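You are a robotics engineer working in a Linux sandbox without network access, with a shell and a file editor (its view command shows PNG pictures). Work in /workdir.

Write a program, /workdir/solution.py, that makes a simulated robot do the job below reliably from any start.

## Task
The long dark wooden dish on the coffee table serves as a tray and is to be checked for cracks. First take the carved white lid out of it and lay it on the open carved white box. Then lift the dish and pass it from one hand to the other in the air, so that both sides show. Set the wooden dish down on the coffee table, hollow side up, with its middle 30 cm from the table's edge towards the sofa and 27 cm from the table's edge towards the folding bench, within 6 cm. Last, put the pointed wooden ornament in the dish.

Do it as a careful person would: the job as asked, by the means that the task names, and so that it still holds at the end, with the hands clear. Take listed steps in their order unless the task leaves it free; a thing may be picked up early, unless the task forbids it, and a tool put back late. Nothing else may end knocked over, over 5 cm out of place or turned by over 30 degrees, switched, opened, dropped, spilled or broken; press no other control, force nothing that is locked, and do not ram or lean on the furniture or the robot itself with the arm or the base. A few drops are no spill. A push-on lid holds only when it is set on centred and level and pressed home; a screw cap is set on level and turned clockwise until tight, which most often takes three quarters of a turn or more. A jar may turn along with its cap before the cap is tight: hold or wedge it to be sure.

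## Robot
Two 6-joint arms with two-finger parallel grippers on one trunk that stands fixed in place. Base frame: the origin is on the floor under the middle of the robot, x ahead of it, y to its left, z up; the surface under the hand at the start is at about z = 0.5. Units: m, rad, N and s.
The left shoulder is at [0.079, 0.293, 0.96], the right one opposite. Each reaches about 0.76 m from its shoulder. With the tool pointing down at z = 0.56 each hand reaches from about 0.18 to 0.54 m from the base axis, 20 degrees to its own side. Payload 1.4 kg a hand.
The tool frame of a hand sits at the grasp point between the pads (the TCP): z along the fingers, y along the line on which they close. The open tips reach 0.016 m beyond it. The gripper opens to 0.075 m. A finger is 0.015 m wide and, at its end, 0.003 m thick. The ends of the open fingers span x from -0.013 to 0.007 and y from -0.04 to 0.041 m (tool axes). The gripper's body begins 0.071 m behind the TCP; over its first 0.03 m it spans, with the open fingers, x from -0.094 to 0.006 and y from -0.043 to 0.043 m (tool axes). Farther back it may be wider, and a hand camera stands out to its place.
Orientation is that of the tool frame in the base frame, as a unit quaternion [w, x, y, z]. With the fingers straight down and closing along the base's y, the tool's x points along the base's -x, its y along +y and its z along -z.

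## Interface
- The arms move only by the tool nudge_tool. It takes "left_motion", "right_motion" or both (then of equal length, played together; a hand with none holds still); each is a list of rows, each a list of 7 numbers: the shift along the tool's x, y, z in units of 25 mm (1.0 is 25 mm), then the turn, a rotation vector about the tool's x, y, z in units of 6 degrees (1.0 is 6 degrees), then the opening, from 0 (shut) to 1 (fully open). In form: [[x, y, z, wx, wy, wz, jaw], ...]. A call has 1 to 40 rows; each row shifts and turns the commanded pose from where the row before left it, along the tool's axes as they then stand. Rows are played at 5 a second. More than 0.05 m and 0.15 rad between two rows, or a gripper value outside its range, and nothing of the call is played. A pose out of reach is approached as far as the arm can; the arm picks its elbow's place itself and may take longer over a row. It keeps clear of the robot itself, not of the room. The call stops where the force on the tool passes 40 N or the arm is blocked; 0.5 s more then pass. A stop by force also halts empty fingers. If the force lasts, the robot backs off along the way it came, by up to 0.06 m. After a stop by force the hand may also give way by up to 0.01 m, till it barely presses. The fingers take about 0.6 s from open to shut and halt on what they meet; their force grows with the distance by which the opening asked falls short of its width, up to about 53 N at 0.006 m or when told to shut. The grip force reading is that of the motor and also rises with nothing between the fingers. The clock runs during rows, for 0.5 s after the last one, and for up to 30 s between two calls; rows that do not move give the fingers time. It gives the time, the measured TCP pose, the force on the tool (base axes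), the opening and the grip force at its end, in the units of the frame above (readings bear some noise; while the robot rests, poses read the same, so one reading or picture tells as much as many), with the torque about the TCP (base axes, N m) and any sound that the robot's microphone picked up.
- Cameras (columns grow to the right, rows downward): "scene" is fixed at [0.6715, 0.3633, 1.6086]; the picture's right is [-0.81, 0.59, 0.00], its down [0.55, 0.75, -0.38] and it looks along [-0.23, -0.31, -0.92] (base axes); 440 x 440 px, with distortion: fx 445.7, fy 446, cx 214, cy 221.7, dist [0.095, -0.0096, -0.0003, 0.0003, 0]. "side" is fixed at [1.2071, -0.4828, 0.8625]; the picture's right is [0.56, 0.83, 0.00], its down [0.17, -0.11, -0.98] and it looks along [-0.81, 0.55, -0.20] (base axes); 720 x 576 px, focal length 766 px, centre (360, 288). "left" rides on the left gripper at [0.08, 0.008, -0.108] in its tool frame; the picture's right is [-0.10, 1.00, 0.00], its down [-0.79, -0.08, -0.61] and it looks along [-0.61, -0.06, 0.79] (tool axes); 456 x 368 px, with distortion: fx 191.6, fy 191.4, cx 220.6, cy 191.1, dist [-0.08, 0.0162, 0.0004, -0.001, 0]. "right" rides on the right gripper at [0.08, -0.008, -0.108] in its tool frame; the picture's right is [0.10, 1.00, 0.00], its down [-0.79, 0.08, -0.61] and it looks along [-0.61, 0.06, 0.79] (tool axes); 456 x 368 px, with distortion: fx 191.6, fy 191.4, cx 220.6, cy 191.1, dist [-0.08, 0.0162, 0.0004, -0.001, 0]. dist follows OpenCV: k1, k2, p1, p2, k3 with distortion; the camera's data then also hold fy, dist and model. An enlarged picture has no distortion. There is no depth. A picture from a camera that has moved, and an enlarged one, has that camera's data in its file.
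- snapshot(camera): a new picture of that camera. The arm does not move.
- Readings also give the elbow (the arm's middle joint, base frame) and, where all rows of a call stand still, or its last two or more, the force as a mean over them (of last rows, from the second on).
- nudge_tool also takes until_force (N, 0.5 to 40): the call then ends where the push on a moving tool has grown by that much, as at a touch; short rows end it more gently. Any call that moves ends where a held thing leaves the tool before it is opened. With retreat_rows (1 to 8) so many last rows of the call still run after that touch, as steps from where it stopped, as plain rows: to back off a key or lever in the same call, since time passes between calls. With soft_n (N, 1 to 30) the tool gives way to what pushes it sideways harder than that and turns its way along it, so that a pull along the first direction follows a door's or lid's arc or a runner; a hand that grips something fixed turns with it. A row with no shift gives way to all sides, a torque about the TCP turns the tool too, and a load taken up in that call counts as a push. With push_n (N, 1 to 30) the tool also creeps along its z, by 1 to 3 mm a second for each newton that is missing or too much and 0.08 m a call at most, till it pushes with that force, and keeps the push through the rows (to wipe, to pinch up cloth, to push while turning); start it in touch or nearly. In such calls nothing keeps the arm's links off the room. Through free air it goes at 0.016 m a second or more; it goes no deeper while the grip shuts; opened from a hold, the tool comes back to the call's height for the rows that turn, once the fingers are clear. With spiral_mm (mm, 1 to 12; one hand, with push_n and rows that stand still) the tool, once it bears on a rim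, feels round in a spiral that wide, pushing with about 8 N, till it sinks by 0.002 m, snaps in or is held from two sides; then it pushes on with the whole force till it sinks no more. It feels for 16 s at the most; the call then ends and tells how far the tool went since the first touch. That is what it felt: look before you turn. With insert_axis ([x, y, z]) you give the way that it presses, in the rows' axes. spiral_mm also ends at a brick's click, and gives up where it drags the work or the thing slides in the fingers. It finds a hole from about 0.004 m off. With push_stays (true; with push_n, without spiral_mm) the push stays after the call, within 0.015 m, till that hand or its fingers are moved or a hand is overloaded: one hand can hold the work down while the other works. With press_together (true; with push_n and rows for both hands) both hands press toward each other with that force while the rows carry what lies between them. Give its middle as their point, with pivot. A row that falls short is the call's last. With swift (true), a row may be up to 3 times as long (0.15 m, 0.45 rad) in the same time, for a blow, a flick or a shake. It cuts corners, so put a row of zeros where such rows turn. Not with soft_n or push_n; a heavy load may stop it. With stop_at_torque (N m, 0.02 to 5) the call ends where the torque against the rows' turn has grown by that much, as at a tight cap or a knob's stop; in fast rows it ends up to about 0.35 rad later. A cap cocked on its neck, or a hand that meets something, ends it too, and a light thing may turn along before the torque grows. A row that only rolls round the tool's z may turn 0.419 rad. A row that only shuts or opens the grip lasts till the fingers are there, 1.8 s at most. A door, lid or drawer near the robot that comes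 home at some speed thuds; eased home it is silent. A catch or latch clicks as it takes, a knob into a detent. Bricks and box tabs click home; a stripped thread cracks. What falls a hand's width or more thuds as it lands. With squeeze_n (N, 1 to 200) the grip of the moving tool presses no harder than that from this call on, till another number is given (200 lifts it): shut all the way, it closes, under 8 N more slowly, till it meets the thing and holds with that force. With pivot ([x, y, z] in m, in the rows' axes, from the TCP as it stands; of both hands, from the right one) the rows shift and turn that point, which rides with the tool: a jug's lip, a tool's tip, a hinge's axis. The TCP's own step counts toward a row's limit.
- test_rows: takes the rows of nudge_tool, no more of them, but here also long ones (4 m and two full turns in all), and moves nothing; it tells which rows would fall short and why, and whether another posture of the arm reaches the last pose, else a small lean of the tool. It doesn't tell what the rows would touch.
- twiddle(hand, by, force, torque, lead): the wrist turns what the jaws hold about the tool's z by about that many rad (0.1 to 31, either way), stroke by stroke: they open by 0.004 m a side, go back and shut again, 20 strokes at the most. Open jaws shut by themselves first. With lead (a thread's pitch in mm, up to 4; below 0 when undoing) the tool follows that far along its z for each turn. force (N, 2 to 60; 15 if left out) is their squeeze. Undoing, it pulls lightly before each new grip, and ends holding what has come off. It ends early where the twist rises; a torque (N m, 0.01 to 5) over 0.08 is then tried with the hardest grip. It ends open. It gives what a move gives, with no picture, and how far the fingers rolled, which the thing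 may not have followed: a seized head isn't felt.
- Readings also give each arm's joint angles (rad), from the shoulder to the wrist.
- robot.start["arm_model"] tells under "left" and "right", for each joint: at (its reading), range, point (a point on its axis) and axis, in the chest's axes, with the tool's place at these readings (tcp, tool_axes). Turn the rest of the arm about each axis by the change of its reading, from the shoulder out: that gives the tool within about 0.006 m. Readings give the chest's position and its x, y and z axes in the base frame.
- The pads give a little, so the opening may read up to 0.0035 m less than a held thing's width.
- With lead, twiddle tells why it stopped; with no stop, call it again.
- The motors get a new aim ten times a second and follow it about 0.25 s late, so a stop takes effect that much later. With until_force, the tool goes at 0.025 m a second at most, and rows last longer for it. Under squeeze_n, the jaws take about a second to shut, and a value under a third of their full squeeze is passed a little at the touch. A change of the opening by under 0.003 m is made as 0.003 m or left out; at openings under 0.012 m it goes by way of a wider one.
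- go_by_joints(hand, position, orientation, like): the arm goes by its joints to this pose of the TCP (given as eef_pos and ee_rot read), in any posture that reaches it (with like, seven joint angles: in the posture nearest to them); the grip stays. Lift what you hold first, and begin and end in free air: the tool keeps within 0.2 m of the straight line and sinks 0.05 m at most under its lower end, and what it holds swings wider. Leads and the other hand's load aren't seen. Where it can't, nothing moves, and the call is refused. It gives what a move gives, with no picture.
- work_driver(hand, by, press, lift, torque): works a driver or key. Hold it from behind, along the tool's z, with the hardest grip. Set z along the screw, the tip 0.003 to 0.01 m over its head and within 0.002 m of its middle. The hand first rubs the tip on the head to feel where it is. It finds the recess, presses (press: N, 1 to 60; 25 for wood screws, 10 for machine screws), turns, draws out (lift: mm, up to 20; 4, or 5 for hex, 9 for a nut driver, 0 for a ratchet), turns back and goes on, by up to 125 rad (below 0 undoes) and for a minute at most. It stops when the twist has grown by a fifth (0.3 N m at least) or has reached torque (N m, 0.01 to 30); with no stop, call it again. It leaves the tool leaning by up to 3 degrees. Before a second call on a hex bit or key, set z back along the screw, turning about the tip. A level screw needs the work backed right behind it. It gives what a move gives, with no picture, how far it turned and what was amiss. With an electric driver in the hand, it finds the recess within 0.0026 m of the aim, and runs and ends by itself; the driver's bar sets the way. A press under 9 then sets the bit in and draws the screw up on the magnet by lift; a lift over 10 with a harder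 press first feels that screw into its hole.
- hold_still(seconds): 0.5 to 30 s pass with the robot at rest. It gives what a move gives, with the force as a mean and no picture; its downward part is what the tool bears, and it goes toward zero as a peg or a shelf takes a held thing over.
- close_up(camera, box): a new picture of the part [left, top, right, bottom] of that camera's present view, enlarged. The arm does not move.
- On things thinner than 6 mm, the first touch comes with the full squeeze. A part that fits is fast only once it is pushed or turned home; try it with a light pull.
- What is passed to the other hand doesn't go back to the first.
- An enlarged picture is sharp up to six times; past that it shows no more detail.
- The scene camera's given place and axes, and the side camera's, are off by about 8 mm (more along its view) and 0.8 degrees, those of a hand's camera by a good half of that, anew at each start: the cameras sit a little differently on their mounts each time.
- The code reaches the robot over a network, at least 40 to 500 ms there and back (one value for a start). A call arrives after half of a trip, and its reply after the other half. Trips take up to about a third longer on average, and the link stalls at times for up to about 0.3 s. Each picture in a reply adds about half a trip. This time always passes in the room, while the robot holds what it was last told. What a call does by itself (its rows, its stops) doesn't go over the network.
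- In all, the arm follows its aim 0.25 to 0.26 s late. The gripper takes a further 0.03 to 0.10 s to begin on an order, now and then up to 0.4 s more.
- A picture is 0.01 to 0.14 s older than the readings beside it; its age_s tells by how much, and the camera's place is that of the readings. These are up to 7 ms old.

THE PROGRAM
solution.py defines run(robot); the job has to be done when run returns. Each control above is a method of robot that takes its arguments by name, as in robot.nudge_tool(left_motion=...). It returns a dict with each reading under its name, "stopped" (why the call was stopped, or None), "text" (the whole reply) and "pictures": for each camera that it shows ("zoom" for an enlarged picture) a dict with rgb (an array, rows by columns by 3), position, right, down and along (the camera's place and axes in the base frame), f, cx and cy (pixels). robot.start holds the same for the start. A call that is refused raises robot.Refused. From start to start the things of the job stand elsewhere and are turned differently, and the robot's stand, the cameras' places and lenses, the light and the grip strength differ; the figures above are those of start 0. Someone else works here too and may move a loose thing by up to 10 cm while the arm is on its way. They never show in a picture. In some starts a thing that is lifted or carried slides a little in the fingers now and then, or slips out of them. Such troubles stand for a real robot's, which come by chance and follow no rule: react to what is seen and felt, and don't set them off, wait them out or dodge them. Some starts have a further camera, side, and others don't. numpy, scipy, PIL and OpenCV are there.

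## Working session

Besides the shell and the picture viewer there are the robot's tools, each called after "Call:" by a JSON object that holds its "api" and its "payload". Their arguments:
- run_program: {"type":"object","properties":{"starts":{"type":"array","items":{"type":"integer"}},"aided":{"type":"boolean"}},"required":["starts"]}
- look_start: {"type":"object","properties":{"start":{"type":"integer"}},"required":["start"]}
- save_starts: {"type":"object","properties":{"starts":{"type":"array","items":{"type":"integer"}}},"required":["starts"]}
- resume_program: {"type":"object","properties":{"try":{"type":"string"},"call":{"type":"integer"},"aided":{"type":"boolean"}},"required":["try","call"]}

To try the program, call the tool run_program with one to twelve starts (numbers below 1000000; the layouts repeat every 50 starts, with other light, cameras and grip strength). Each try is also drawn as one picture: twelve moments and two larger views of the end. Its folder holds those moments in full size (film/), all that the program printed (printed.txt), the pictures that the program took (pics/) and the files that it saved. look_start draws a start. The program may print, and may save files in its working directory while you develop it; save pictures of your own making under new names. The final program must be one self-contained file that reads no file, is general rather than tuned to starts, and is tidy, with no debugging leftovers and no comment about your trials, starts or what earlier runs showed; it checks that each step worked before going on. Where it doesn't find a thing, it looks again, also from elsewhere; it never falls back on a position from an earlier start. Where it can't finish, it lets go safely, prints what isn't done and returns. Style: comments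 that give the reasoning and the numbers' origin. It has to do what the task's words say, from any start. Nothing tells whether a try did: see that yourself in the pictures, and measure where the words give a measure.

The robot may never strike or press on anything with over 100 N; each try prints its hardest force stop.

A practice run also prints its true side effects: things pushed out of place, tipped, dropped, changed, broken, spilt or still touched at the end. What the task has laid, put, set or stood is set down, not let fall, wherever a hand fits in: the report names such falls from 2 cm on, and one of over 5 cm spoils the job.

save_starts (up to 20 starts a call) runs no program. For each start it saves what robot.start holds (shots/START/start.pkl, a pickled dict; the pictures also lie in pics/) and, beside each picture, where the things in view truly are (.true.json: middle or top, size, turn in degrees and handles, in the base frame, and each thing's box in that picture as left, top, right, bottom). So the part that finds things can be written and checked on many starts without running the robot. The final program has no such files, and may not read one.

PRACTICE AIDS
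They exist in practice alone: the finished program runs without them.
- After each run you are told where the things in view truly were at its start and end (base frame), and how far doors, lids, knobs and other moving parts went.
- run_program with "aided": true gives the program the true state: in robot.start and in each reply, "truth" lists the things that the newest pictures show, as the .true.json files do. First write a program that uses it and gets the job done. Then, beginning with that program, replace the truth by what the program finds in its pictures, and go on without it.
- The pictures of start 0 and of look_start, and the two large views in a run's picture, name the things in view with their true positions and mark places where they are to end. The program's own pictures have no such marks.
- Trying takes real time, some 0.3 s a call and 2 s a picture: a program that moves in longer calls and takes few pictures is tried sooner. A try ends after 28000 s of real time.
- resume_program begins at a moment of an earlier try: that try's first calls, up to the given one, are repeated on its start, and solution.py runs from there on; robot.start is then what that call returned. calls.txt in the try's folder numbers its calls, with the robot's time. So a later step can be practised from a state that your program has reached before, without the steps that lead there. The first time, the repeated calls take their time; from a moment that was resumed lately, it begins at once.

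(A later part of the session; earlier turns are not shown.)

Call:
{"api": "run_program", "payload": {"starts": [72,73,74,76,78,81,82,85,87,88,89,34]}}

```text
start 72: the program ran to its end; ended at 228 s after 129 calls; force stops 0; side effects: none; picture: runs/032_start72/film.png
truly, at the start (base frame, m): carved lid middle [0.495, -0.175, 0.535], turned -90.0 degrees; carved box middle [0.395, 0.051, 0.541], turned -79.0 degrees; wooden dish middle [0.495, -0.175, 0.546], turned -120.0 degrees; coffee table top [0.42, 0.33, 0.5], turned -90.0 degrees; wooden ornament middle [0.604, 0.137, 0.571], turned 52.0 degrees; glass lid middle [0.364, -0.08, 0.628], turned -90.0 degrees; glass coaster middle [0.397, 0.051, 0.526], turned -80.0 degrees; glass coaster middle [0.397, 0.052, 0.521], turned -81.0 degrees; glass coaster middle [0.397, 0.051, 0.516], turned -80.0 degrees; glass coaster middle [0.397, 0.052, 0.511], turned -82.0 degrees; coaster stand middle [0.397, 0.052, 0.523], turned -81.0 degrees; jar candle middle [0.364, -0.08, 0.562], turned 148.0 degrees
truly, at the end (base frame, m): carved lid middle [0.394, 0.05, 0.556], turned -78.0 degrees; carved box middle [0.395, 0.051, 0.541], turned -79.0 degrees; wooden dish middle [0.435, 0.318, 0.546], turned -130.0 degrees; coffee table top [0.42, 0.33, 0.5], turned -90.0 degrees; wooden ornament middle [0.435, 0.32, 0.6], turned 139.0 degrees
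Setback: the left arm was stopped: out of reach
Not done: the dish has not been turned to show its underside

start 73: the program ran to its end; ended at 258 s after 165 calls; force stops 0; side effects: none; picture: runs/032_start73/film.png
truly, at the start (base frame, m): carved lid middle [0.495, -0.175, 0.535], turned -90.0 degrees; carved box middle [0.395, 0.051, 0.541], turned -79.0 degrees; wooden dish middle [0.495, -0.175, 0.546], turned -120.0 degrees; coffee table top [0.42, 0.33, 0.5], turned -90.0 degrees; wooden ornament middle [0.538, 0.249, 0.571], turned -14.0 degrees; glass lid middle [0.364, -0.08, 0.628], turned -90.0 degrees; jar candle middle [0.364, -0.08, 0.562], turned 148.0 degrees; glass coaster middle [0.397, 0.051, 0.526], turned -80.0 degrees; glass coaster middle [0.397, 0.052, 0.521], turned -81.0 degrees; glass coaster middle [0.397, 0.051, 0.516], turned -80.0 degrees; glass coaster middle [0.397, 0.052, 0.511], turned -82.0 degrees; coaster stand middle [0.397, 0.052, 0.523], turned -81.0 degrees
truly, at the end (base frame, m): carved lid middle [0.394, 0.053, 0.558], turned -79.0 degrees; carved box middle [0.394, 0.05, 0.541], turned -79.0 degrees; wooden dish middle [0.451, 0.338, 0.546], turned -141.0 degrees; coffee table top [0.42, 0.33, 0.5], turned -90.0 degrees; wooden ornament middle [0.454, 0.337, 0.6], turned -50.0 degrees
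Done.

start 74: the program ran to its end; ended at 238 s after 134 calls; force stops 0; side effects: none; picture: runs/032_start74/film.png
truly, at the start (base frame, m): carved lid middle [0.495, -0.175, 0.535], turned -90.0 degrees; carved box middle [0.395, 0.051, 0.541], turned -79.0 degrees; wooden dish middle [0.495, -0.175, 0.546], turned -120.0 degrees; coffee table top [0.42, 0.33, 0.5], turned -90.0 degrees; wooden ornament middle [0.381, 0.152, 0.571], turned 14.0 degrees; glass lid middle [0.364, -0.08, 0.628], turned -90.0 degrees; jar candle middle [0.364, -0.08, 0.562], turned 148.0 degrees; glass coaster middle [0.397, 0.051, 0.526], turned -80.0 degrees; glass coaster middle [0.397, 0.052, 0.521], turned -81.0 degrees; glass coaster middle [0.397, 0.051, 0.516], turned -80.0 degrees; glass coaster middle [0.397, 0.052, 0.511], turned -82.0 degrees; coaster stand middle [0.397, 0.052, 0.523], turned -81.0 degrees
truly, at the end (base frame, m): carved lid middle [0.393, 0.05, 0.557], turned -79.0 degrees; carved box middle [0.395, 0.051, 0.541], turned -79.0 degrees; wooden dish middle [0.44, 0.312, 0.546], turned -152.0 degrees; coffee table top [0.42, 0.33, 0.5], turned -90.0 degrees; wooden ornament middle [0.442, 0.311, 0.6], turned -61.0 degrees
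Done.

start 76: the program ran to its end; ended at 212 s after 124 calls; force stops 0; side effects: none; picture: runs/032_start76/film.png
truly, at the start (base frame, m): carved lid middle [0.495, -0.175, 0.535], turned -90.0 degrees; carved box middle [0.395, 0.051, 0.541], turned -79.0 degrees; wooden dish middle [0.495, -0.175, 0.546], turned -120.0 degrees; coffee table top [0.42, 0.33, 0.5], turned -90.0 degrees; wooden ornament middle [0.55, 0.089, 0.571], turned -14.0 degrees; glass lid middle [0.364, -0.08, 0.628], turned -90.0 degrees; jar candle middle [0.364, -0.08, 0.562], turned 148.0 degrees; glass coaster middle [0.397, 0.051, 0.526], turned -80.0 degrees; glass coaster middle [0.397, 0.052, 0.521], turned -81.0 degrees; glass coaster middle [0.397, 0.051, 0.516], turned -80.0 degrees; glass coaster middle [0.397, 0.052, 0.511], turned -82.0 degrees; coaster stand middle [0.397, 0.052, 0.523], turned -81.0 degrees
truly, at the end (base frame, m): carved lid middle [0.393, 0.052, 0.557], turned -79.0 degrees; carved box middle [0.395, 0.051, 0.541], turned -79.0 degrees; wooden dish middle [0.429, 0.315, 0.546], turned -140.0 degrees; coffee table top [0.42, 0.33, 0.5], turned -90.0 degrees; wooden ornament middle [0.431, 0.313, 0.6], turned -50.0 degrees
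Done.

start 78: the program ran to its end; ended at 215 s after 132 calls; force stops 0; side effects: none; picture: runs/032_start78/film.png
truly, at the start (base frame, m): carved lid middle [0.545, -0.175, 0.535], turned -90.0 degrees; carved box middle [0.445, 0.051, 0.541], turned -79.0 degrees; wooden dish middle [0.545, -0.175, 0.546], turned -120.0 degrees; coffee table top [0.47, 0.33, 0.5], turned -90.0 degrees; wooden ornament middle [0.536, 0.196, 0.571], turned 45.0 degrees; glass lid middle [0.414, -0.08, 0.628], turned -90.0 degrees; glass coaster middle [0.447, 0.051, 0.526], turned -80.0 degrees; glass coaster middle [0.447, 0.052, 0.521], turned -81.0 degrees; glass coaster middle [0.447, 0.051, 0.516], turned -80.0 degrees; glass coaster middle [0.447, 0.052, 0.511], turned -82.0 degrees; coaster stand middle [0.447, 0.052, 0.523], turned -81.0 degrees; jar candle middle [0.414, -0.08, 0.562], turned 148.0 degrees
truly, at the end (base frame, m): carved lid middle [0.442, 0.053, 0.559], turned -79.0 degrees; carved box middle [0.445, 0.05, 0.541], turned -79.0 degrees; wooden dish middle [0.484, 0.318, 0.546], turned -132.0 degrees; coffee table top [0.47, 0.33, 0.5], turned -90.0 degrees; wooden ornament middle [0.487, 0.318, 0.6], turned -42.0 degrees
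Done.

start 81: the program ran to its end; ended at 208 s after 130 calls; force stops 0; side effects: none; picture: runs/032_start81/film.png
truly, at the start (base frame, m): carved lid middle [0.495, -0.225, 0.535], turned -90.0 degrees; carved box middle [0.395, 0.001, 0.541], turned -79.0 degrees; wooden dish middle [0.495, -0.225, 0.546], turned -120.0 degrees; coffee table top [0.42, 0.28, 0.5], turned -90.0 degrees; wooden ornament middle [0.502, 0.149, 0.571], turned 108.0 degrees; glass lid middle [0.364, -0.13, 0.628], turned -90.0 degrees; glass coaster middle [0.397, 0.001, 0.526], turned -80.0 degrees; glass coaster middle [0.397, 0.002, 0.521], turned -81.0 degrees; jar candle middle [0.364, -0.13, 0.562], turned 148.0 degrees; glass coaster middle [0.397, 0.001, 0.516], turned -80.0 degrees; glass coaster middle [0.397, 0.002, 0.511], turned -82.0 degrees; coaster stand middle [0.397, 0.002, 0.523], turned -81.0 degrees
truly, at the end (base frame, m): carved lid middle [0.394, 0.0, 0.556], turned -79.0 degrees; carved box middle [0.395, 0.001, 0.541], turned -79.0 degrees; wooden dish middle [0.432, 0.274, 0.546], turned -159.0 degrees; coffee table top [0.42, 0.28, 0.5], turned -90.0 degrees; wooden ornament middle [0.434, 0.276, 0.6], turned 112.0 degrees
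Done.

start 82: the program ran to its end; ended at 230 s after 125 calls; force stops 0; side effects: none; picture: runs/032_start82/film.png
truly, at the start (base frame, m): carved lid middle [0.495, -0.175, 0.535], turned -90.0 degrees; carved box middle [0.395, 0.051, 0.541], turned -79.0 degrees; wooden dish middle [0.495, -0.175, 0.546], turned -120.0 degrees; coffee table top [0.42, 0.33, 0.5], turned -90.0 degrees; wooden ornament middle [0.572, 0.19, 0.571], turned 9.0 degrees; glass lid middle [0.364, -0.08, 0.628], turned -90.0 degrees; jar candle middle [0.364, -0.08, 0.562], turned 148.0 degrees; glass coaster middle [0.397, 0.051, 0.526], turned -80.0 degrees; glass coaster middle [0.397, 0.052, 0.521], turned -81.0 degrees; glass coaster middle [0.397, 0.051, 0.516], turned -80.0 degrees; glass coaster middle [0.397, 0.052, 0.511], turned -82.0 degrees; coaster stand middle [0.397, 0.052, 0.523], turned -81.0 degrees
truly, at the end (base frame, m): carved lid middle [0.394, 0.051, 0.556], turned -79.0 degrees; carved box middle [0.395, 0.051, 0.541], turned -79.0 degrees; wooden dish middle [0.436, 0.321, 0.546], turned -138.0 degrees; coffee table top [0.42, 0.33, 0.5], turned -90.0 degrees; wooden ornament middle [0.439, 0.322, 0.6], turned -44.0 degrees
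Done.

start 85: the program ran to its end; ended at 212 s after 130 calls; force stops 0; side effects: none; picture: runs/032_start85/film.png
truly, at the start (base frame, m): carved lid middle [0.495, -0.225, 0.535], turned -90.0 degrees; carved box middle [0.395, 0.001, 0.541], turned -79.0 degrees; wooden dish middle [0.495, -0.225, 0.546], turned -120.0 degrees; coffee table top [0.42, 0.28, 0.5], turned -90.0 degrees; wooden ornament middle [0.618, 0.114, 0.571], turned -1.0 degrees; glass lid middle [0.364, -0.13, 0.628], turned -90.0 degrees; jar candle middle [0.364, -0.13, 0.562], turned 148.0 degrees; glass coaster middle [0.397, 0.001, 0.526], turned -80.0 degrees; glass coaster middle [0.397, 0.002, 0.521], turned -81.0 degrees; glass coaster middle [0.397, 0.001, 0.516], turned -80.0 degrees; glass coaster middle [0.397, 0.002, 0.511], turned -82.0 degrees; coaster stand middle [0.397, 0.002, 0.523], turned -81.0 degrees
truly, at the end (base frame, m): carved lid middle [0.392, 0.001, 0.558], turned -79.0 degrees; carved box middle [0.395, 0.001, 0.541], turned -79.0 degrees; wooden dish middle [0.448, 0.274, 0.546], turned -161.0 degrees; coffee table top [0.42, 0.28, 0.5], turned -90.0 degrees; wooden ornament middle [0.45, 0.272, 0.6], turned -70.0 degrees
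Done.

start 87: the program ran to its end; ended at 214 s after 129 calls; force stops 0; side effects: none; picture: runs/032_start87/film.png
truly, at the start (base frame, m): carved lid middle [0.495, -0.225, 0.535], turned -90.0 degrees; carved box middle [0.395, 0.001, 0.541], turned -79.0 degrees; wooden dish middle [0.495, -0.225, 0.546], turned -120.0 degrees; coffee table top [0.42, 0.28, 0.5], turned -90.0 degrees; wooden ornament middle [0.536, 0.104, 0.571], turned 0.0 degrees; glass lid middle [0.364, -0.13, 0.628], turned -90.0 degrees; glass coaster middle [0.397, 0.001, 0.526], turned -80.0 degrees; glass coaster middle [0.397, 0.002, 0.521], turned -81.0 degrees; glass coaster middle [0.397, 0.001, 0.516], turned -80.0 degrees; glass coaster middle [0.397, 0.002, 0.511], turned -82.0 degrees; coaster stand middle [0.397, 0.002, 0.523], turned -81.0 degrees; jar candle middle [0.364, -0.13, 0.562], turned 148.0 degrees
truly, at the end (base frame, m): carved lid middle [0.395, 0.001, 0.557], turned -79.0 degrees; carved box middle [0.396, -0.001, 0.541], turned -79.0 degrees; wooden dish middle [0.42, 0.269, 0.546], turned -162.0 degrees; coffee table top [0.42, 0.28, 0.5], turned -90.0 degrees; wooden ornament middle [0.421, 0.268, 0.6], turned -76.0 degrees
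Done.

start 88: the program ran to its end; ended at 221 s after 125 calls; force stops 0; side effects: none; picture: runs/032_start88/film.png
truly, at the start (base frame, m): carved lid middle [0.545, -0.175, 0.535], turned -90.0 degrees; carved box middle [0.445, 0.051, 0.541], turned -79.0 degrees; wooden dish middle [0.545, -0.175, 0.546], turned -120.0 degrees; coffee table top [0.47, 0.33, 0.5], turned -90.0 degrees; wooden ornament middle [0.623, 0.148, 0.571], turned 85.0 degrees; glass lid middle [0.414, -0.08, 0.628], turned -90.0 degrees; jar candle middle [0.414, -0.08, 0.562], turned 148.0 degrees; glass coaster middle [0.447, 0.051, 0.526], turned -80.0 degrees; glass coaster middle [0.447, 0.052, 0.521], turned -81.0 degrees; glass coaster middle [0.447, 0.051, 0.516], turned -80.0 degrees; glass coaster middle [0.447, 0.052, 0.511], turned -82.0 degrees; coaster stand middle [0.447, 0.052, 0.523], turned -81.0 degrees
truly, at the end (base frame, m): carved lid middle [0.445, 0.049, 0.557], turned -79.0 degrees; carved box middle [0.445, 0.052, 0.541], turned -79.0 degrees; wooden dish middle [0.487, 0.33, 0.546], turned -140.0 degrees; coffee table top [0.47, 0.33, 0.5], turned -90.0 degrees; wooden ornament middle [0.489, 0.333, 0.6], turned 129.0 degrees
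Done.

start 89: the program ran to its end; ended at 220 s after 138 calls; force stops 0; side effects: none; picture: runs/032_start89/film.png
truly, at the start (base frame, m): carved lid middle [0.495, -0.175, 0.535], turned -90.0 degrees; carved box middle [0.395, 0.051, 0.541], turned -79.0 degrees; wooden dish middle [0.495, -0.175, 0.546], turned -120.0 degrees; coffee table top [0.42, 0.33, 0.5], turned -90.0 degrees; wooden ornament middle [0.556, 0.089, 0.571], turned 17.0 degrees; glass lid middle [0.364, -0.08, 0.628], turned -90.0 degrees; glass coaster middle [0.397, 0.051, 0.526], turned -80.0 degrees; glass coaster middle [0.397, 0.052, 0.521], turned -81.0 degrees; glass coaster middle [0.397, 0.051, 0.516], turned -80.0 degrees; glass coaster middle [0.397, 0.052, 0.511], turned -82.0 degrees; coaster stand middle [0.397, 0.052, 0.523], turned -81.0 degrees; jar candle middle [0.364, -0.08, 0.562], turned 148.0 degrees
truly, at the end (base frame, m): carved lid middle [0.392, 0.049, 0.558], turned -79.0 degrees; carved box middle [0.395, 0.051, 0.541], turned -79.0 degrees; wooden dish middle [0.448, 0.325, 0.546], turned -140.0 degrees; coffee table top [0.42, 0.33, 0.5], turned -90.0 degrees; wooden ornament middle [0.451, 0.324, 0.6], turned -49.0 degrees
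Done.

start 34: the program ran to its end; ended at 233 s after 137 calls; force stops 0; side effects: none; picture: runs/032_start34/film.png
truly, at the start (base frame, m): carved lid middle [0.545, -0.225, 0.535], turned -90.0 degrees; carved box middle [0.445, 0.001, 0.541], turned -79.0 degrees; wooden dish middle [0.545, -0.225, 0.546], turned -120.0 degrees; coffee table top [0.47, 0.28, 0.5], turned -90.0 degrees; wooden ornament middle [0.524, 0.176, 0.571], turned 12.0 degrees; glass lid middle [0.414, -0.13, 0.628], turned -90.0 degrees; jar candle middle [0.414, -0.13, 0.562], turned 148.0 degrees; glass coaster middle [0.447, 0.001, 0.526], turned -80.0 degrees; glass coaster middle [0.447, 0.002, 0.521], turned -81.0 degrees; glass coaster middle [0.447, 0.001, 0.516], turned -80.0 degrees; glass coaster middle [0.447, 0.002, 0.511], turned -82.0 degrees; coaster stand middle [0.447, 0.002, 0.523], turned -81.0 degrees
truly, at the end (base frame, m): carved lid middle [0.442, 0.0, 0.558], turned -79.0 degrees; carved box middle [0.445, 0.0, 0.541], turned -79.0 degrees; wooden dish middle [0.478, 0.269, 0.546], turned -167.0 degrees; coffee table top [0.47, 0.28, 0.5], turned -90.0 degrees; wooden ornament middle [0.479, 0.269, 0.599], turned -78.0 degrees
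Done.
```

```bash
cd /workdir; sed -n '/STEP pass/,$p' runs/032_start72/dbg.txt | grep -v "   settle\|   lower\|plan score" | head -80
```

```text
[39] STEP pass_dish
[39] dish plan [-190.2    5.    67.2   85.9   85.9   56.8] meet [ 580. -120.  730.   40.] second [-5.  46.1] place [452.1 338.9] 50 8
[40] right travel False 0 0
[42] right sees dish [-4.4 -2.8  4.5] [ -0.8 -14.3 -22. ] 0.67
[42]    offset [ 3.8  6.7 13. ] skew [-2.4 -2.3  6.1]
[44] right sees dish [0.5 0.3 0.1] [-2.1 -0.7  1.8] 0.53
[44]    offset [ 5.3  8.2 12.3] skew [-2.1 -2.5  5.6]
[47] gap 0.0097 53.0
[49] right holds [ 3.1  4.6  7.5 -3.1 -5.4  4.8] 0.89 0.0097
[49] right travel True 0.04 0
[52] right holds [ -2.2  -8.5 -16.7  -2.3   5.1   1.9] 0.97 0.0097
[54] left travel False 0 0
[56] left sees dish [-0.8  0.2  2. ] [ 5.7 -9.7 -5.9] 0.72
[56]    offset [7.1 7.  7.1] skew [-0.6  1.6  1.3]
[58] left sees dish [ 0.5  1.1 -0.3] [1.6 1.1 1.6] 0.59
[58]    offset [4.3 5.9 3.6] skew [0.5 1.2 1.7]
[61] gap 0.0085 52.5
[64] right travel False 0.08 0
[67] left holds [ 1.3 -0.5 -9.2  7.8 -1.6  3. ] 0.87 0.0081
[67] show [352.1 288.9 700.    0.    0.   50. ] 110
[67] left travel True 0.04 0.13
[70] SETBACK the left arm was stopped: out of reach
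[71] left travel True 0 0
[73] left holds [-7.4 -1.4  7.5  1.2 -1.1  1.3] 0.90 0.0081
[88] left travel False 0.04 0
[91]   candle [366.5 -71.4 502.   -0.1   0.3  -3.4] 0.73
[92]   dish [441.  326.5 505.4   0.5   0.2  48.9] 0.92
[93]   lid [398.6  59.4 552.1  -0.1   0.4  10.8] 0.83
[93]   lid again [397.3  58.9 555.7  -0.1   1.5  10.9] 0.82
[94]   ornament [611.1 145.9 498.9   0.2  -0.7  48.5] [0.75 0.36 0.35] 0.58
[94] room candle [366. -71. 500.] -3 | box [399.  60. 529.] 10 | ornament [611. 146. 499.] 49 | lid [397.  59. 556.] 11 | dish [443. 328. 500.] 49 | 
[94] STEP put_ornament
[94] ornament plan left tilt 58 (0.055, 0.069)
[95] left travel False 0 0
[97] left sees ornament [-3.4  0.5 -0.4] [  4.8 -22.7   1.3] 0.86
[97] left sees ornament [-1.2 -1.9  1. ] [  5.8 -19.5   2.3] 0.53
[97]    offset [3.  9.9 3.3] skew [-1.9  1.9  2.2]
[99] left sees ornament [0.2 0.1 1.5] [-0.2 -1.2  1.6] 0.85
[99]    offset [ 4.2 12.8  1.5] skew [-0.5  1.7  2.9]
[104] gap 0.0636 53.6
[106] left holds [-4.4  2.  -0.2 -0.3  0.1 -0.2] 0.89 0.0636
[106] left travel True 0.04 0
[109] left sees dish [-0.7  1.8 -0.6] [-7.5  2.9 -3.1] 0.97
[109]    offset [6.7 7.2 2.3] skew [-0.4 -0.1  1.9]
[110] left holds [-1.6 -0.9  1.2 -2.7  2.9 -0.6] 0.90 0.0636
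[123] left travel False 0.13 0
[126]   candle [366.4 -71.6 502.1  -0.2   0.3  -4.5] 0.74
[127]   dish [443.6 328.8 500.    0.6  -0.4  49. ] 0.97
[128]   lid [398.7  59.4 552.1  -0.1   0.4  10.8] 0.82
[128]   lid again [397.4  58.9 555.7   0.    1.5  10.8] 0.81
[129]   ornament [447.4 331.  528.2  -3.9  -2.5 137.8] [0.81 0.41 0.26] 0.92
[129] room candle [366. -72. 500.] -5 | box [399.  60. 529.] 10 | lid [397.  59. 556.] 11 | dish [444. 329. 500.] 49 | ornament [447. 331. 528.] 138 lean 4 | 
[129] end time [225.7]
```

```bash
cd /workdir; wc -l src/*; cat src/p8_job.py
```

```text
   99 src/p1_geometry.py
  193 src/p2_shapes.py
  327 src/p3_vision.py
   72 src/p4_linkage.py
  175 src/p5_arm.py
  204 src/p6_room.py
  255 src/p7_hands.py
  366 src/p8_job.py
 1691 total


# --------------------------------------------------------------------------------------
# The job.
# --------------------------------------------------------------------------------------

def lid_grip(quarter, tilt, under):
    """The tool in the lid's frame: across two edges, leaning about the line of closing,
    its tips so far under the plate."""
    R = turn(Z, 90 * quarter) @ turn(Y, -tilt) @ DOWN
    return pose(-under * Z - R @ FINGERTIP, R)


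def dish_grip(x, y, bearing, flip):
    """The tool in the dish's frame: one finger on the wall at (x, y) and one under it, both
    pointing along a bearing. `flip` tells which finger is on top."""
    slopes = [(dish_surface(x + a, y + b) - dish_surface(x - a, y - b)) / 2e-4 for a, b in 1e-4 * np.eye(2)]
    along = turn(Z, bearing) @ X
    R = axes_from(along + Z * (along[:2] @ slopes), flip * np.array([-slopes[0], -slopes[1], 1]))
    return pose((x, y, dish_surface(x, y) - DISH_WALL / 2) - R @ PAD, R)


HALF_TURN = pose(R=turn(Z, 180))  # the dish is the same both ways round
DISH_GAPS = (EMPTY, 0.016)  # its wall is 5 mm thick, and curved between flat pads
DISH_OPEN, DISH_LOOSE = 0.05, 0.022  # the fingers' gap at its ends or in the air, and near the table


def end_grips():
    """Grips on the dish's raised ends, which leave room for a hand, with their merits."""
    for end, bearing, flip in product((np.eye(4), HALF_TURN), (0, -15, 15, -30, 30), (1, -1)):
        yield 1 - abs(bearing) / 60, end @ dish_grip(-0.192, 0, bearing, flip)


def side_grips():
    """Grips on a side, clear of the feet. The nearer the middle, the less torque they bear."""
    for x, oblique, flip in product((-0.075, -0.025, 0, 0.025, 0.075), (-30, -15, 0, 15, 30), (1, -1)):
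        yield 1 - 4 * abs(x) - abs(oblique) / 300, dish_grip(x, dish_half_width(x) - 0.014, oblique - 90, flip)


def ornament_grips(upright):
    """Merit, tool pose in the ornament's frame, and the gaps that it may shut to. The flat
    faces are pinched above the ball; at the end of the arm's reach, askew by their edges.
    The narrow sides are taken where they run parallel, with the tool so far over that the
    point stays 8 mm off the hand's body."""
    for half_turn in (0, 180):
        for askew, tilt in product((0, -20, 20, -40, 40), range(0, 71, 7)) if upright else ():
            if not askew or tilt > 50:
                R = turn(Z, half_turn + askew) @ turn(Y, -tilt) @ DOWN
                yield 0.2 if askew else 1.0, pose((0.007, 0, 0.108) - R @ PAD, R), (0.025, 0.06 if askew else 0.035)
        sides = product(range(58, 80, 4), [0.081]) if upright else product(range(42, 139, 6), (0.035, 0.06, 0.08))
        for tilt, high in sides:
            R = turn(Z, half_turn + 90) @ turn(Y, -tilt) @ DOWN
            yield 0.6 - abs(high - 0.07), pose((0.005, 0, high) - R @ (PAD + 0.011 * Z), R), (0.055, 0.069)


class Job(Hands):

    def __init__(self, robot):
        super().__init__(robot)
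        self.lid_handled = self.passed = self.shown = False
        self.failures, self.chance = 0, np.random.default_rng(0)

    def choose(self, plans, complaint):
        """The best plan; after two setbacks running, any good one, to try it another way."""
        least = 0.4 if self.failures >= 2 else 1.0
        return best_of([(score * self.chance.uniform(least, 1), *plan) for score, *plan in plans], complaint)

    # ---- the lid

    def lid_on_box(self):
        """Centred within 8 mm and square within 12 degrees, it covers the opening."""
        own = inv(self.room.things["box"]) @ self.room.things["lid"]
        return np.hypot(*own[:2, 3]) < 0.008 and abs((heading(own) + 45) % 90 - 45) < 12

    def plan_lid(self, arms, quarters):
        lid, seat = self.room.things["lid"], self.room.things["box"] @ pose(BOX_HIGH * Z)
        # Level in the dish it has 5 mm of room under its edges; anywhere else only its plug's 2 mm.
        in_dish = over_dish(apply(inv(self.room.things["dish"]), [lid[:3, 3]]))[0]
        under = 0.003 if in_dish and not self.lid_handled else 0.0
        plans = []
        for arm, quarter, tilt in product(arms, quarters, range(0, 61, 3)):
            grip = lid_grip(quarter, tilt, under)
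            pick = self.comfort(arm, [lid @ grip, raised(lid @ grip, 0.08)], skip=("dish", "table", "box"))
            # The fingers have 3.5 mm to spare on each side. The arm lands within 1 mm across
            # its own plane, but only within 4 mm along it.
            outward = unit((lid[:3, 3] - arm.linkage.base) * (1, 1, 0))
            pick *= 1 - 0.8 * ((lid @ grip)[:3, 1] @ outward) ** 4
            if pick > 0 and self.clearance(arm, raised(lid @ grip, 0.012), JAW) > 0:
                for spin in range(4):
                    place = seat @ pose(R=turn(Z, 90 * spin))
                    put = self.comfort(arm, [place @ grip, raised(place @ grip, 0.08)], skip=("box",))
                    plans.append((pick * put * (1 - abs(tilt - 24) / 100), arm, quarter, grip, place))
        return self.choose(plans, "no hand reaches both lid and box")

    def take_lid(self):
        """Returns the arm that holds the lid, and the lid's seat on the box."""
        def over(height):
            return self.room.things["lid"] @ raised(grip, height)

        arm, quarter, grip, _ = self.plan_lid(self.arms, range(4))
        arm.grip(JAW)
        self.travel(arm, raised(over(0), 0.08))
        self.register(arm, "lid", 0.045, 10 if self.lid_handled else 6, aslant=self.lid_handled)
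        _, _, grip, seat = self.plan_lid([arm], [quarter])  # the arm now knows how far it has to stretch
        say("lid tilt", round(180 - lean(grip)), "lean", round(lean(self.room.things["lid"])))  #DBG
        # A finger that has landed on the 7 mm plate stands 8 mm over its underside; a lower
        # one is on the dish's wall, and may still do.
        for low_enough in (0.0045, 0.0058, 0.0065):
            arm.move(over(0.025))
            self.register(arm, "lid", 0.015, 6 if self.lid_handled else 3, aslant=self.lid_handled)
            arm.settle(over(0.014))
            self.lid_handled = True
            arm.move(over(0), GENTLE, boldness=0.9)
            say("at lid", six(inv(over(0)) @ arm.pose), apply(inv(self.room.things["lid"]) @ arm.pose, FINGERTIP))  #DBG
            if apply(inv(self.room.things["lid"]) @ arm.pose, FINGERTIP)[2] < low_enough:
                self.take(arm, "lid", grip, (0.063, 0.0705))
                return arm, seat
            arm.relieve((arm.pose - over(0))[:3, 3])
        raise Setback("a finger keeps landing on the lid")

    def lay_lid(self):
        arm, seat = self.take_lid()
        arm.move(raised(arm.pose, 0.04), GENTLE)
        self.check_load(arm)
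        self.travel(arm, arm.load.tool_for(raised(seat, 0.075)))  # from here the whole rim shows
        self.register(arm, "box", 0.025, 3)
        self.offset = arm.offset * (1, 1, 0)
        arm.move(arm.load.tool_for(raised(seat, 0.025)))
        self.check_load(arm)
        arm.move(arm.load.tool_for(raised(seat, 0.012)), GENTLE)
        # Pressed on the rim, the soft arm would slide 5 mm outward; so the plug only just touches.
        arm.settle(arm.load.tool_for(raised(seat, 0.005)))
        say("at seat", six(inv(seat) @ arm.pose @ arm.load.held))  #DBG
        self.release(arm)
        arm.move(raised(arm.pose, 0.04), GENTLE)

    # ---- the dish

    def dish_goal(self):
        """30 cm from the table's edge on the sofa's side (ahead), 27 cm from the bench's (left)."""
        return apply(self.room.table, (TABLE_HALF[0] - 0.30, TABLE_HALF[1] - 0.27, 0))

    def dish_in_place(self):
        """Of the 6 cm allowed, 1.5 cm are kept for the error of measuring."""
        return level_distance(self.room.things["dish"], pose(self.dish_goal())) < 0.045

    def dish_landings(self, arm, grips):
        """Merit, grip and pose for the ways to set the dish down, best first. Its side is
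        only 36 mm high, so it may come down on the far edge of its feet, which keeps the
        hand off the table."""
        things, landings = self.room.things, []
        dish = things.pop("dish")
        for yaw, shift in product(range(0, 360, 10), (0, 0.015)):
            goal = on_table(*(self.dish_goal() + shift * Y), yaw)
            fits = min(1.0, self.room.clearance(apply(goal, DISH.corners), skip=("table",)) / 0.035)
            ways = []
            for (merit, grip), roll in product(grips, (3, 8)) if fits > 0.3 else ():
                side = np.sign(np.round(grip[1, 3], 1 if abs(grip[0, 3]) > 0.15 else 3))
                place = goal @ about(-0.037 * side * Y, turn(X, roll * side))
                tool = place @ grip
                score = self.comfort(arm, [tool, backed(tool, 0.05), raised(tool, 0.1)], DISH_LOOSE, ("table",))
                if score > 0:
                    low = self.room.clearance(*arm.body(tool, DISH_LOOSE))
                    score = min(score, fits, 0.5 + low / 0.012)
                    ways.append((score * (merit - roll / 50 - 8 * shift), grip, place))
            if ways:  # the ornament must still be within reach afterwards
                things["dish"] = goal
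                later = max((plan[0] for plan in self.ornament_plans()), default=0)
                del things["dish"]
                landings += [(way[0] * np.clip(later / 0.6, 0.02, 1), *way[1:]) for way in ways]
        things["dish"] = dish
        return sorted((way for way in landings if way[0] > 0), key=lambda way: -way[0])

    def dish_picks(self, arm, grips, gap):
        """The grips by which an arm can lift the dish from where it stands."""
        for merit, grip in grips:
            tool = self.room.things["dish"] @ grip
            score = self.comfort(arm, [tool, backed(tool, 0.06), raised(tool, 0.12)], gap, ("dish", "table"))
            if score > 0 and self.clearance(arm, tool, gap, ("dish",)) > 0:
                yield score * merit, grip

    def plan_pass(self, giver, taker):
        """The giver's grip, the dish's pose for the passing, the taker's grip, and the landing."""
        dish = self.room.things["dish"]
        first, = self.choose(self.dish_picks(giver, end_grips(), DISH_OPEN), "no end of the dish is within reach")
        meetings = []
        for x, y, z, yaw in product((0.46, 0.52, 0.58), (-0.12, -0.06, 0, 0.06, 0.12), (0.69, 0.73),
                                    range(10, 100, 10)):
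            meeting = on_table(x, y, z, yaw) @ (HALF_TURN if first[0, 3] > 0 else np.eye(4))
            tool = meeting @ first
            score = self.comfort(giver, [tool, backed(tool, 0.07)], DISH_OPEN, ("dish",), Load("dish", inv(first)))
            if score > 0.3:
                meetings.append((score * (1 - apart(meeting, dish)[0] / 2), meeting))
        plans = []
        for merit, grip, place in self.dish_landings(taker, list(side_grips()))[:40]:
            if plans and merit < max(plan[0] for plan in plans):
                break
            for (score, meeting), flipped in product(meetings, (np.eye(4), HALF_TURN)):
                tool = meeting @ flipped @ grip
                score = min(score, self.comfort(taker, [tool, backed(tool, 0.09)], DISH_OPEN, ("dish",)))
                if score > 0.2:
                    gap = self.separation(giver.body(meeting @ first, DISH_OPEN), taker.body(tool, DISH_OPEN))
                    plans.append((merit * min(score, gap / 0.05, 1), meeting, flipped @ grip, place @ flipped))
        return first, *self.choose(plans, "no way to pass the dish and set it down")

    def take_dish(self, arm, grip, gap):
        """Look from above first, against the table; then along the wall, for its height."""
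        grasp = self.room.things["dish"] @ grip
        arm.grip(gap)
        rise = max(up for up in (0, 0.04, 0.08) if up == 0 or arm.ease(raised(backed(grasp, 0.08), up)) > 0.1)
        self.travel(arm, raised(backed(grasp, 0.08), rise))
        self.register(arm, "dish", 0.045, 5)
        arm.move(backed(grasp, 0.055))
        self.register(arm, "dish", 0.025, 3)
        arm.move(backed(grasp, 0.045), GENTLE)
        arm.move(grasp, GENTLE)
        self.take(arm, "dish", grip, DISH_GAPS)
        # The pads give, so the dish droops by about 5 degrees once they bear its weight.
        pad, dish = apply(arm.pose, PAD), arm.pose @ arm.load.held
        arm.load.held = inv(arm.pose) @ about(pad, turn(np.cross(Z, dish[:3, 3] - pad), 5)) @ dish

    def lift_dish(self, arm):
        arm.move(arm.load.tool_for(raised(arm.load.home, 0.07)), 2 * GENTLE)
        self.check_load(arm)

    def land_dish(self, arm, place):
        self.carry_to(arm, raised(place, 0.045))
        self.lower(arm, 0.09, 0.008)
        side_view(self, place[:3, 3], 0.3)  #DBG
        self.release(arm, DISH_LOOSE)
        self.back_off(arm)

    def show_underside(self, arm, place):
        """Turn the dish about its length till it hangs from the hand with its underside
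        leaning upward. Hanging, it cannot swivel out of the grip."""
        grip, plans = inv(arm.load.held), []
        sense = np.sign(grip[1, 3])
        for back, high, yaw, angle in product((0, 0.05, 0.1), (0.2, 0.24, 0.28), range(-40, 61, 20), (110, 95, 75)):
            level = on_table(place[0, 3] - back, place[1, 3] - 0.05, TABLE_Z + high, heading(place) + yaw)
            tools = [level @ about(grip[:3, 3], turn(X, sense * a)) @ grip for a in np.linspace(0, angle, 5)]
            score = min(0.8, self.comfort(arm, tools, arm.gap, load=arm.load))
            plans.append((score * angle / 110 * (1 - back - high - abs(yaw) / 500), tools[0], tools[-1]))
        level, turned = best_of(plans, "no room to turn the dish")
        say("show", six(level @ arm.load.held), round(apart(level, turned)[1]))  #DBG
        self.travel(arm, level)
        arm.move(turned, BRISK)
        self.shown = True
        side_view(self, turned[:3, 3], 0.35)  #DBG
        arm.move(level, BRISK)
        self.check_load(arm)

    def pass_dish(self):
        """The right hand lifts it by an end and the left takes it over by a side."""
        giver, taker = self.right, self.left
        first, meeting, second, place = self.plan_pass(giver, taker)
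        say("dish plan", six(first), "meet", six(meeting)[[0, 1, 2, 5]], "second", six(second)[:2], "place", six(place)[:2], round(heading(place)), round(lean(place)))  #DBG
        self.take_dish(giver, first, DISH_OPEN)
        self.lift_dish(giver)
        self.carry_to(giver, meeting)
        self.room.things["dish"] = giver.pose @ giver.load.held
        self.take_dish(taker, second, DISH_OPEN)
        taker.load.home, taker.load.gap = place, DISH_LOOSE
        side_view(self, meeting[:3, 3], 0.35)  #DBG
        self.release(giver)
        self.passed = True
        self.back_off(giver)
        self.park(giver)
        del self.room.things["dish"]
        self.check_load(taker)
        self.show_underside(taker, place)
        self.land_dish(taker, place)

    def move_dish(self):
        """Put the dish right. It stays with the left hand, to which it was passed."""
        arm = self.left
        sides = [(merit / 2, half @ grip) for merit, grip in side_grips() for half in (np.eye(4), HALF_TURN)]
        grips = [*self.dish_picks(arm, end_grips(), DISH_OPEN), *self.dish_picks(arm, sides, DISH_LOOSE)]
        landings = self.dish_landings(arm, [(0.3 + merit, grip) for merit, grip in grips])
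        grip, place = self.choose(landings, "the left hand cannot reach the dish")
        self.take_dish(arm, grip, DISH_OPEN if abs(grip[0, 3]) > 0.15 else DISH_LOOSE)
        self.lift_dish(arm)
        self.land_dish(arm, place)

    # ---- the ornament

    def ornament_in_dish(self):
        own = apply(inv(self.room.things["dish"]) @ self.room.things["ornament"], ORNAMENT.corners)
        return over_dish(own[own[:, 2] < own[:, 2].min() + 0.06], 0.005).all()

    def ornament_plans(self):
        """It goes to the middle of the dish as it is, upright or lying, with its width across.
        So it stands firmly on both slopes, and if it ever fell it would stay in the dish."""
        ornament = self.room.things["ornament"]
        rest = max(ORNAMENT_RESTS, key=lambda rest: rest[2, :3] @ ornament[2, :3])
        for arm, (merit, grip, gaps) in product(self.arms, ornament_grips(rest is ORNAMENT_RESTS[0])):
            tool = ornament @ grip
            pick = self.comfort(arm, [tool, backed(tool, 0.07), raised(tool, 0.08)], skip=("ornament",))
            for yaw, askew in product((90, -90), (0, -12, 12)) if pick > 0 else ():
                place = self.room.things["dish"] @ on_table(0, 0, dish_surface(0.015, 0.035), yaw + askew) @ rest
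                tool = place @ grip
                put = self.comfort(arm, [tool, backed(tool, 0.07), backed(raised(tool, 0.03), 0.08)], skip=("ornament",))
                yield merit * min(pick, put) * (1 - abs(askew) / 60), arm, grip, gaps, place

    def put_ornament(self):
        arm, grip, gaps, place = self.choose(self.ornament_plans(), "no hand reaches both ornament and dish")
        say("ornament plan", arm.name, "tilt", round(180 - lean(grip)), gaps)  #DBG
        grasp = self.room.things["ornament"] @ grip
        arm.grip(JAW)
        self.travel(arm, backed(grasp, 0.11))
        if self.register(arm, "ornament", 0.045, 6, MIRRORED):  # from above, both ways look alike
            grip, place = MIRRORED @ grip, place @ HALF_TURN
        arm.move(backed(grasp, 0.06))
        self.register(arm, "ornament", 0.02, 3)
        arm.settle(backed(grasp, 0.05))
        arm.move(grasp, GENTLE)
        self.take(arm, "ornament", grip, gaps)
        arm.move(raised(grasp, 0.04), 2 * GENTLE)
        self.check_load(arm)
        self.travel(arm, backed(arm.load.tool_for(raised(place, 0.03)), 0.08))  # from here the dish shows
        self.register(arm, "dish", 0.025, 3)
        self.check_load(arm)
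        arm.move(arm.load.tool_for(raised(place, 0.025)))
        arm.settle(arm.load.tool_for(raised(place, 0.015)))
        self.lower(arm, 0.04, 0.005)
        side_view(self, place[:3, 3], 0.2)  #DBG
        self.release(arm)
        side_view(self, place[:3, 3], 0.2)  #DBG
        self.back_off(arm)

    # ---- the whole

    def open_steps(self):
        """What the last look at the table shows to be left, in order."""
        steps = [(self.lid_on_box(), self.lay_lid, "the lid is not on the box"),
                 (self.passed, self.pass_dish, "the dish has not been passed from hand to hand"),
                 (self.dish_in_place(), self.move_dish, "the dish is not at its place"),
                 (self.ornament_in_dish(), self.put_ornament, "the ornament is not in the dish")]
        return [(step, lack) for done, step, lack in steps if not done]

    def work(self):
        """Look, do the first open step, look again. That checks each step, and it makes good
        whatever slipped or was moved. Three steps do the job if nothing goes amiss."""
        lacking = ["nothing could be done"]
        for rounds_left in reversed(range(16)):
            try:
                if self.failures:
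                    self.free_hands()
                self.survey()
                steps = self.open_steps()
                lacking = [lack for _, lack in steps]
                if not steps or not rounds_left:
                    break
                say("STEP", steps[0][0].__name__)  #DBG
                steps[0][0]()
                self.failures = 0
            except Setback as setback:
                say("SETBACK", setback)  #DBG
                print("Setback:", setback)
                self.failures += 1
        self.let_go()
        return lacking + ["the dish has not been turned to show its underside"] * (not self.shown)


def run(robot):
    lacking = Job(robot).work()
    print("Not done: " + "; ".join(lacking) if lacking else "Done.")
```

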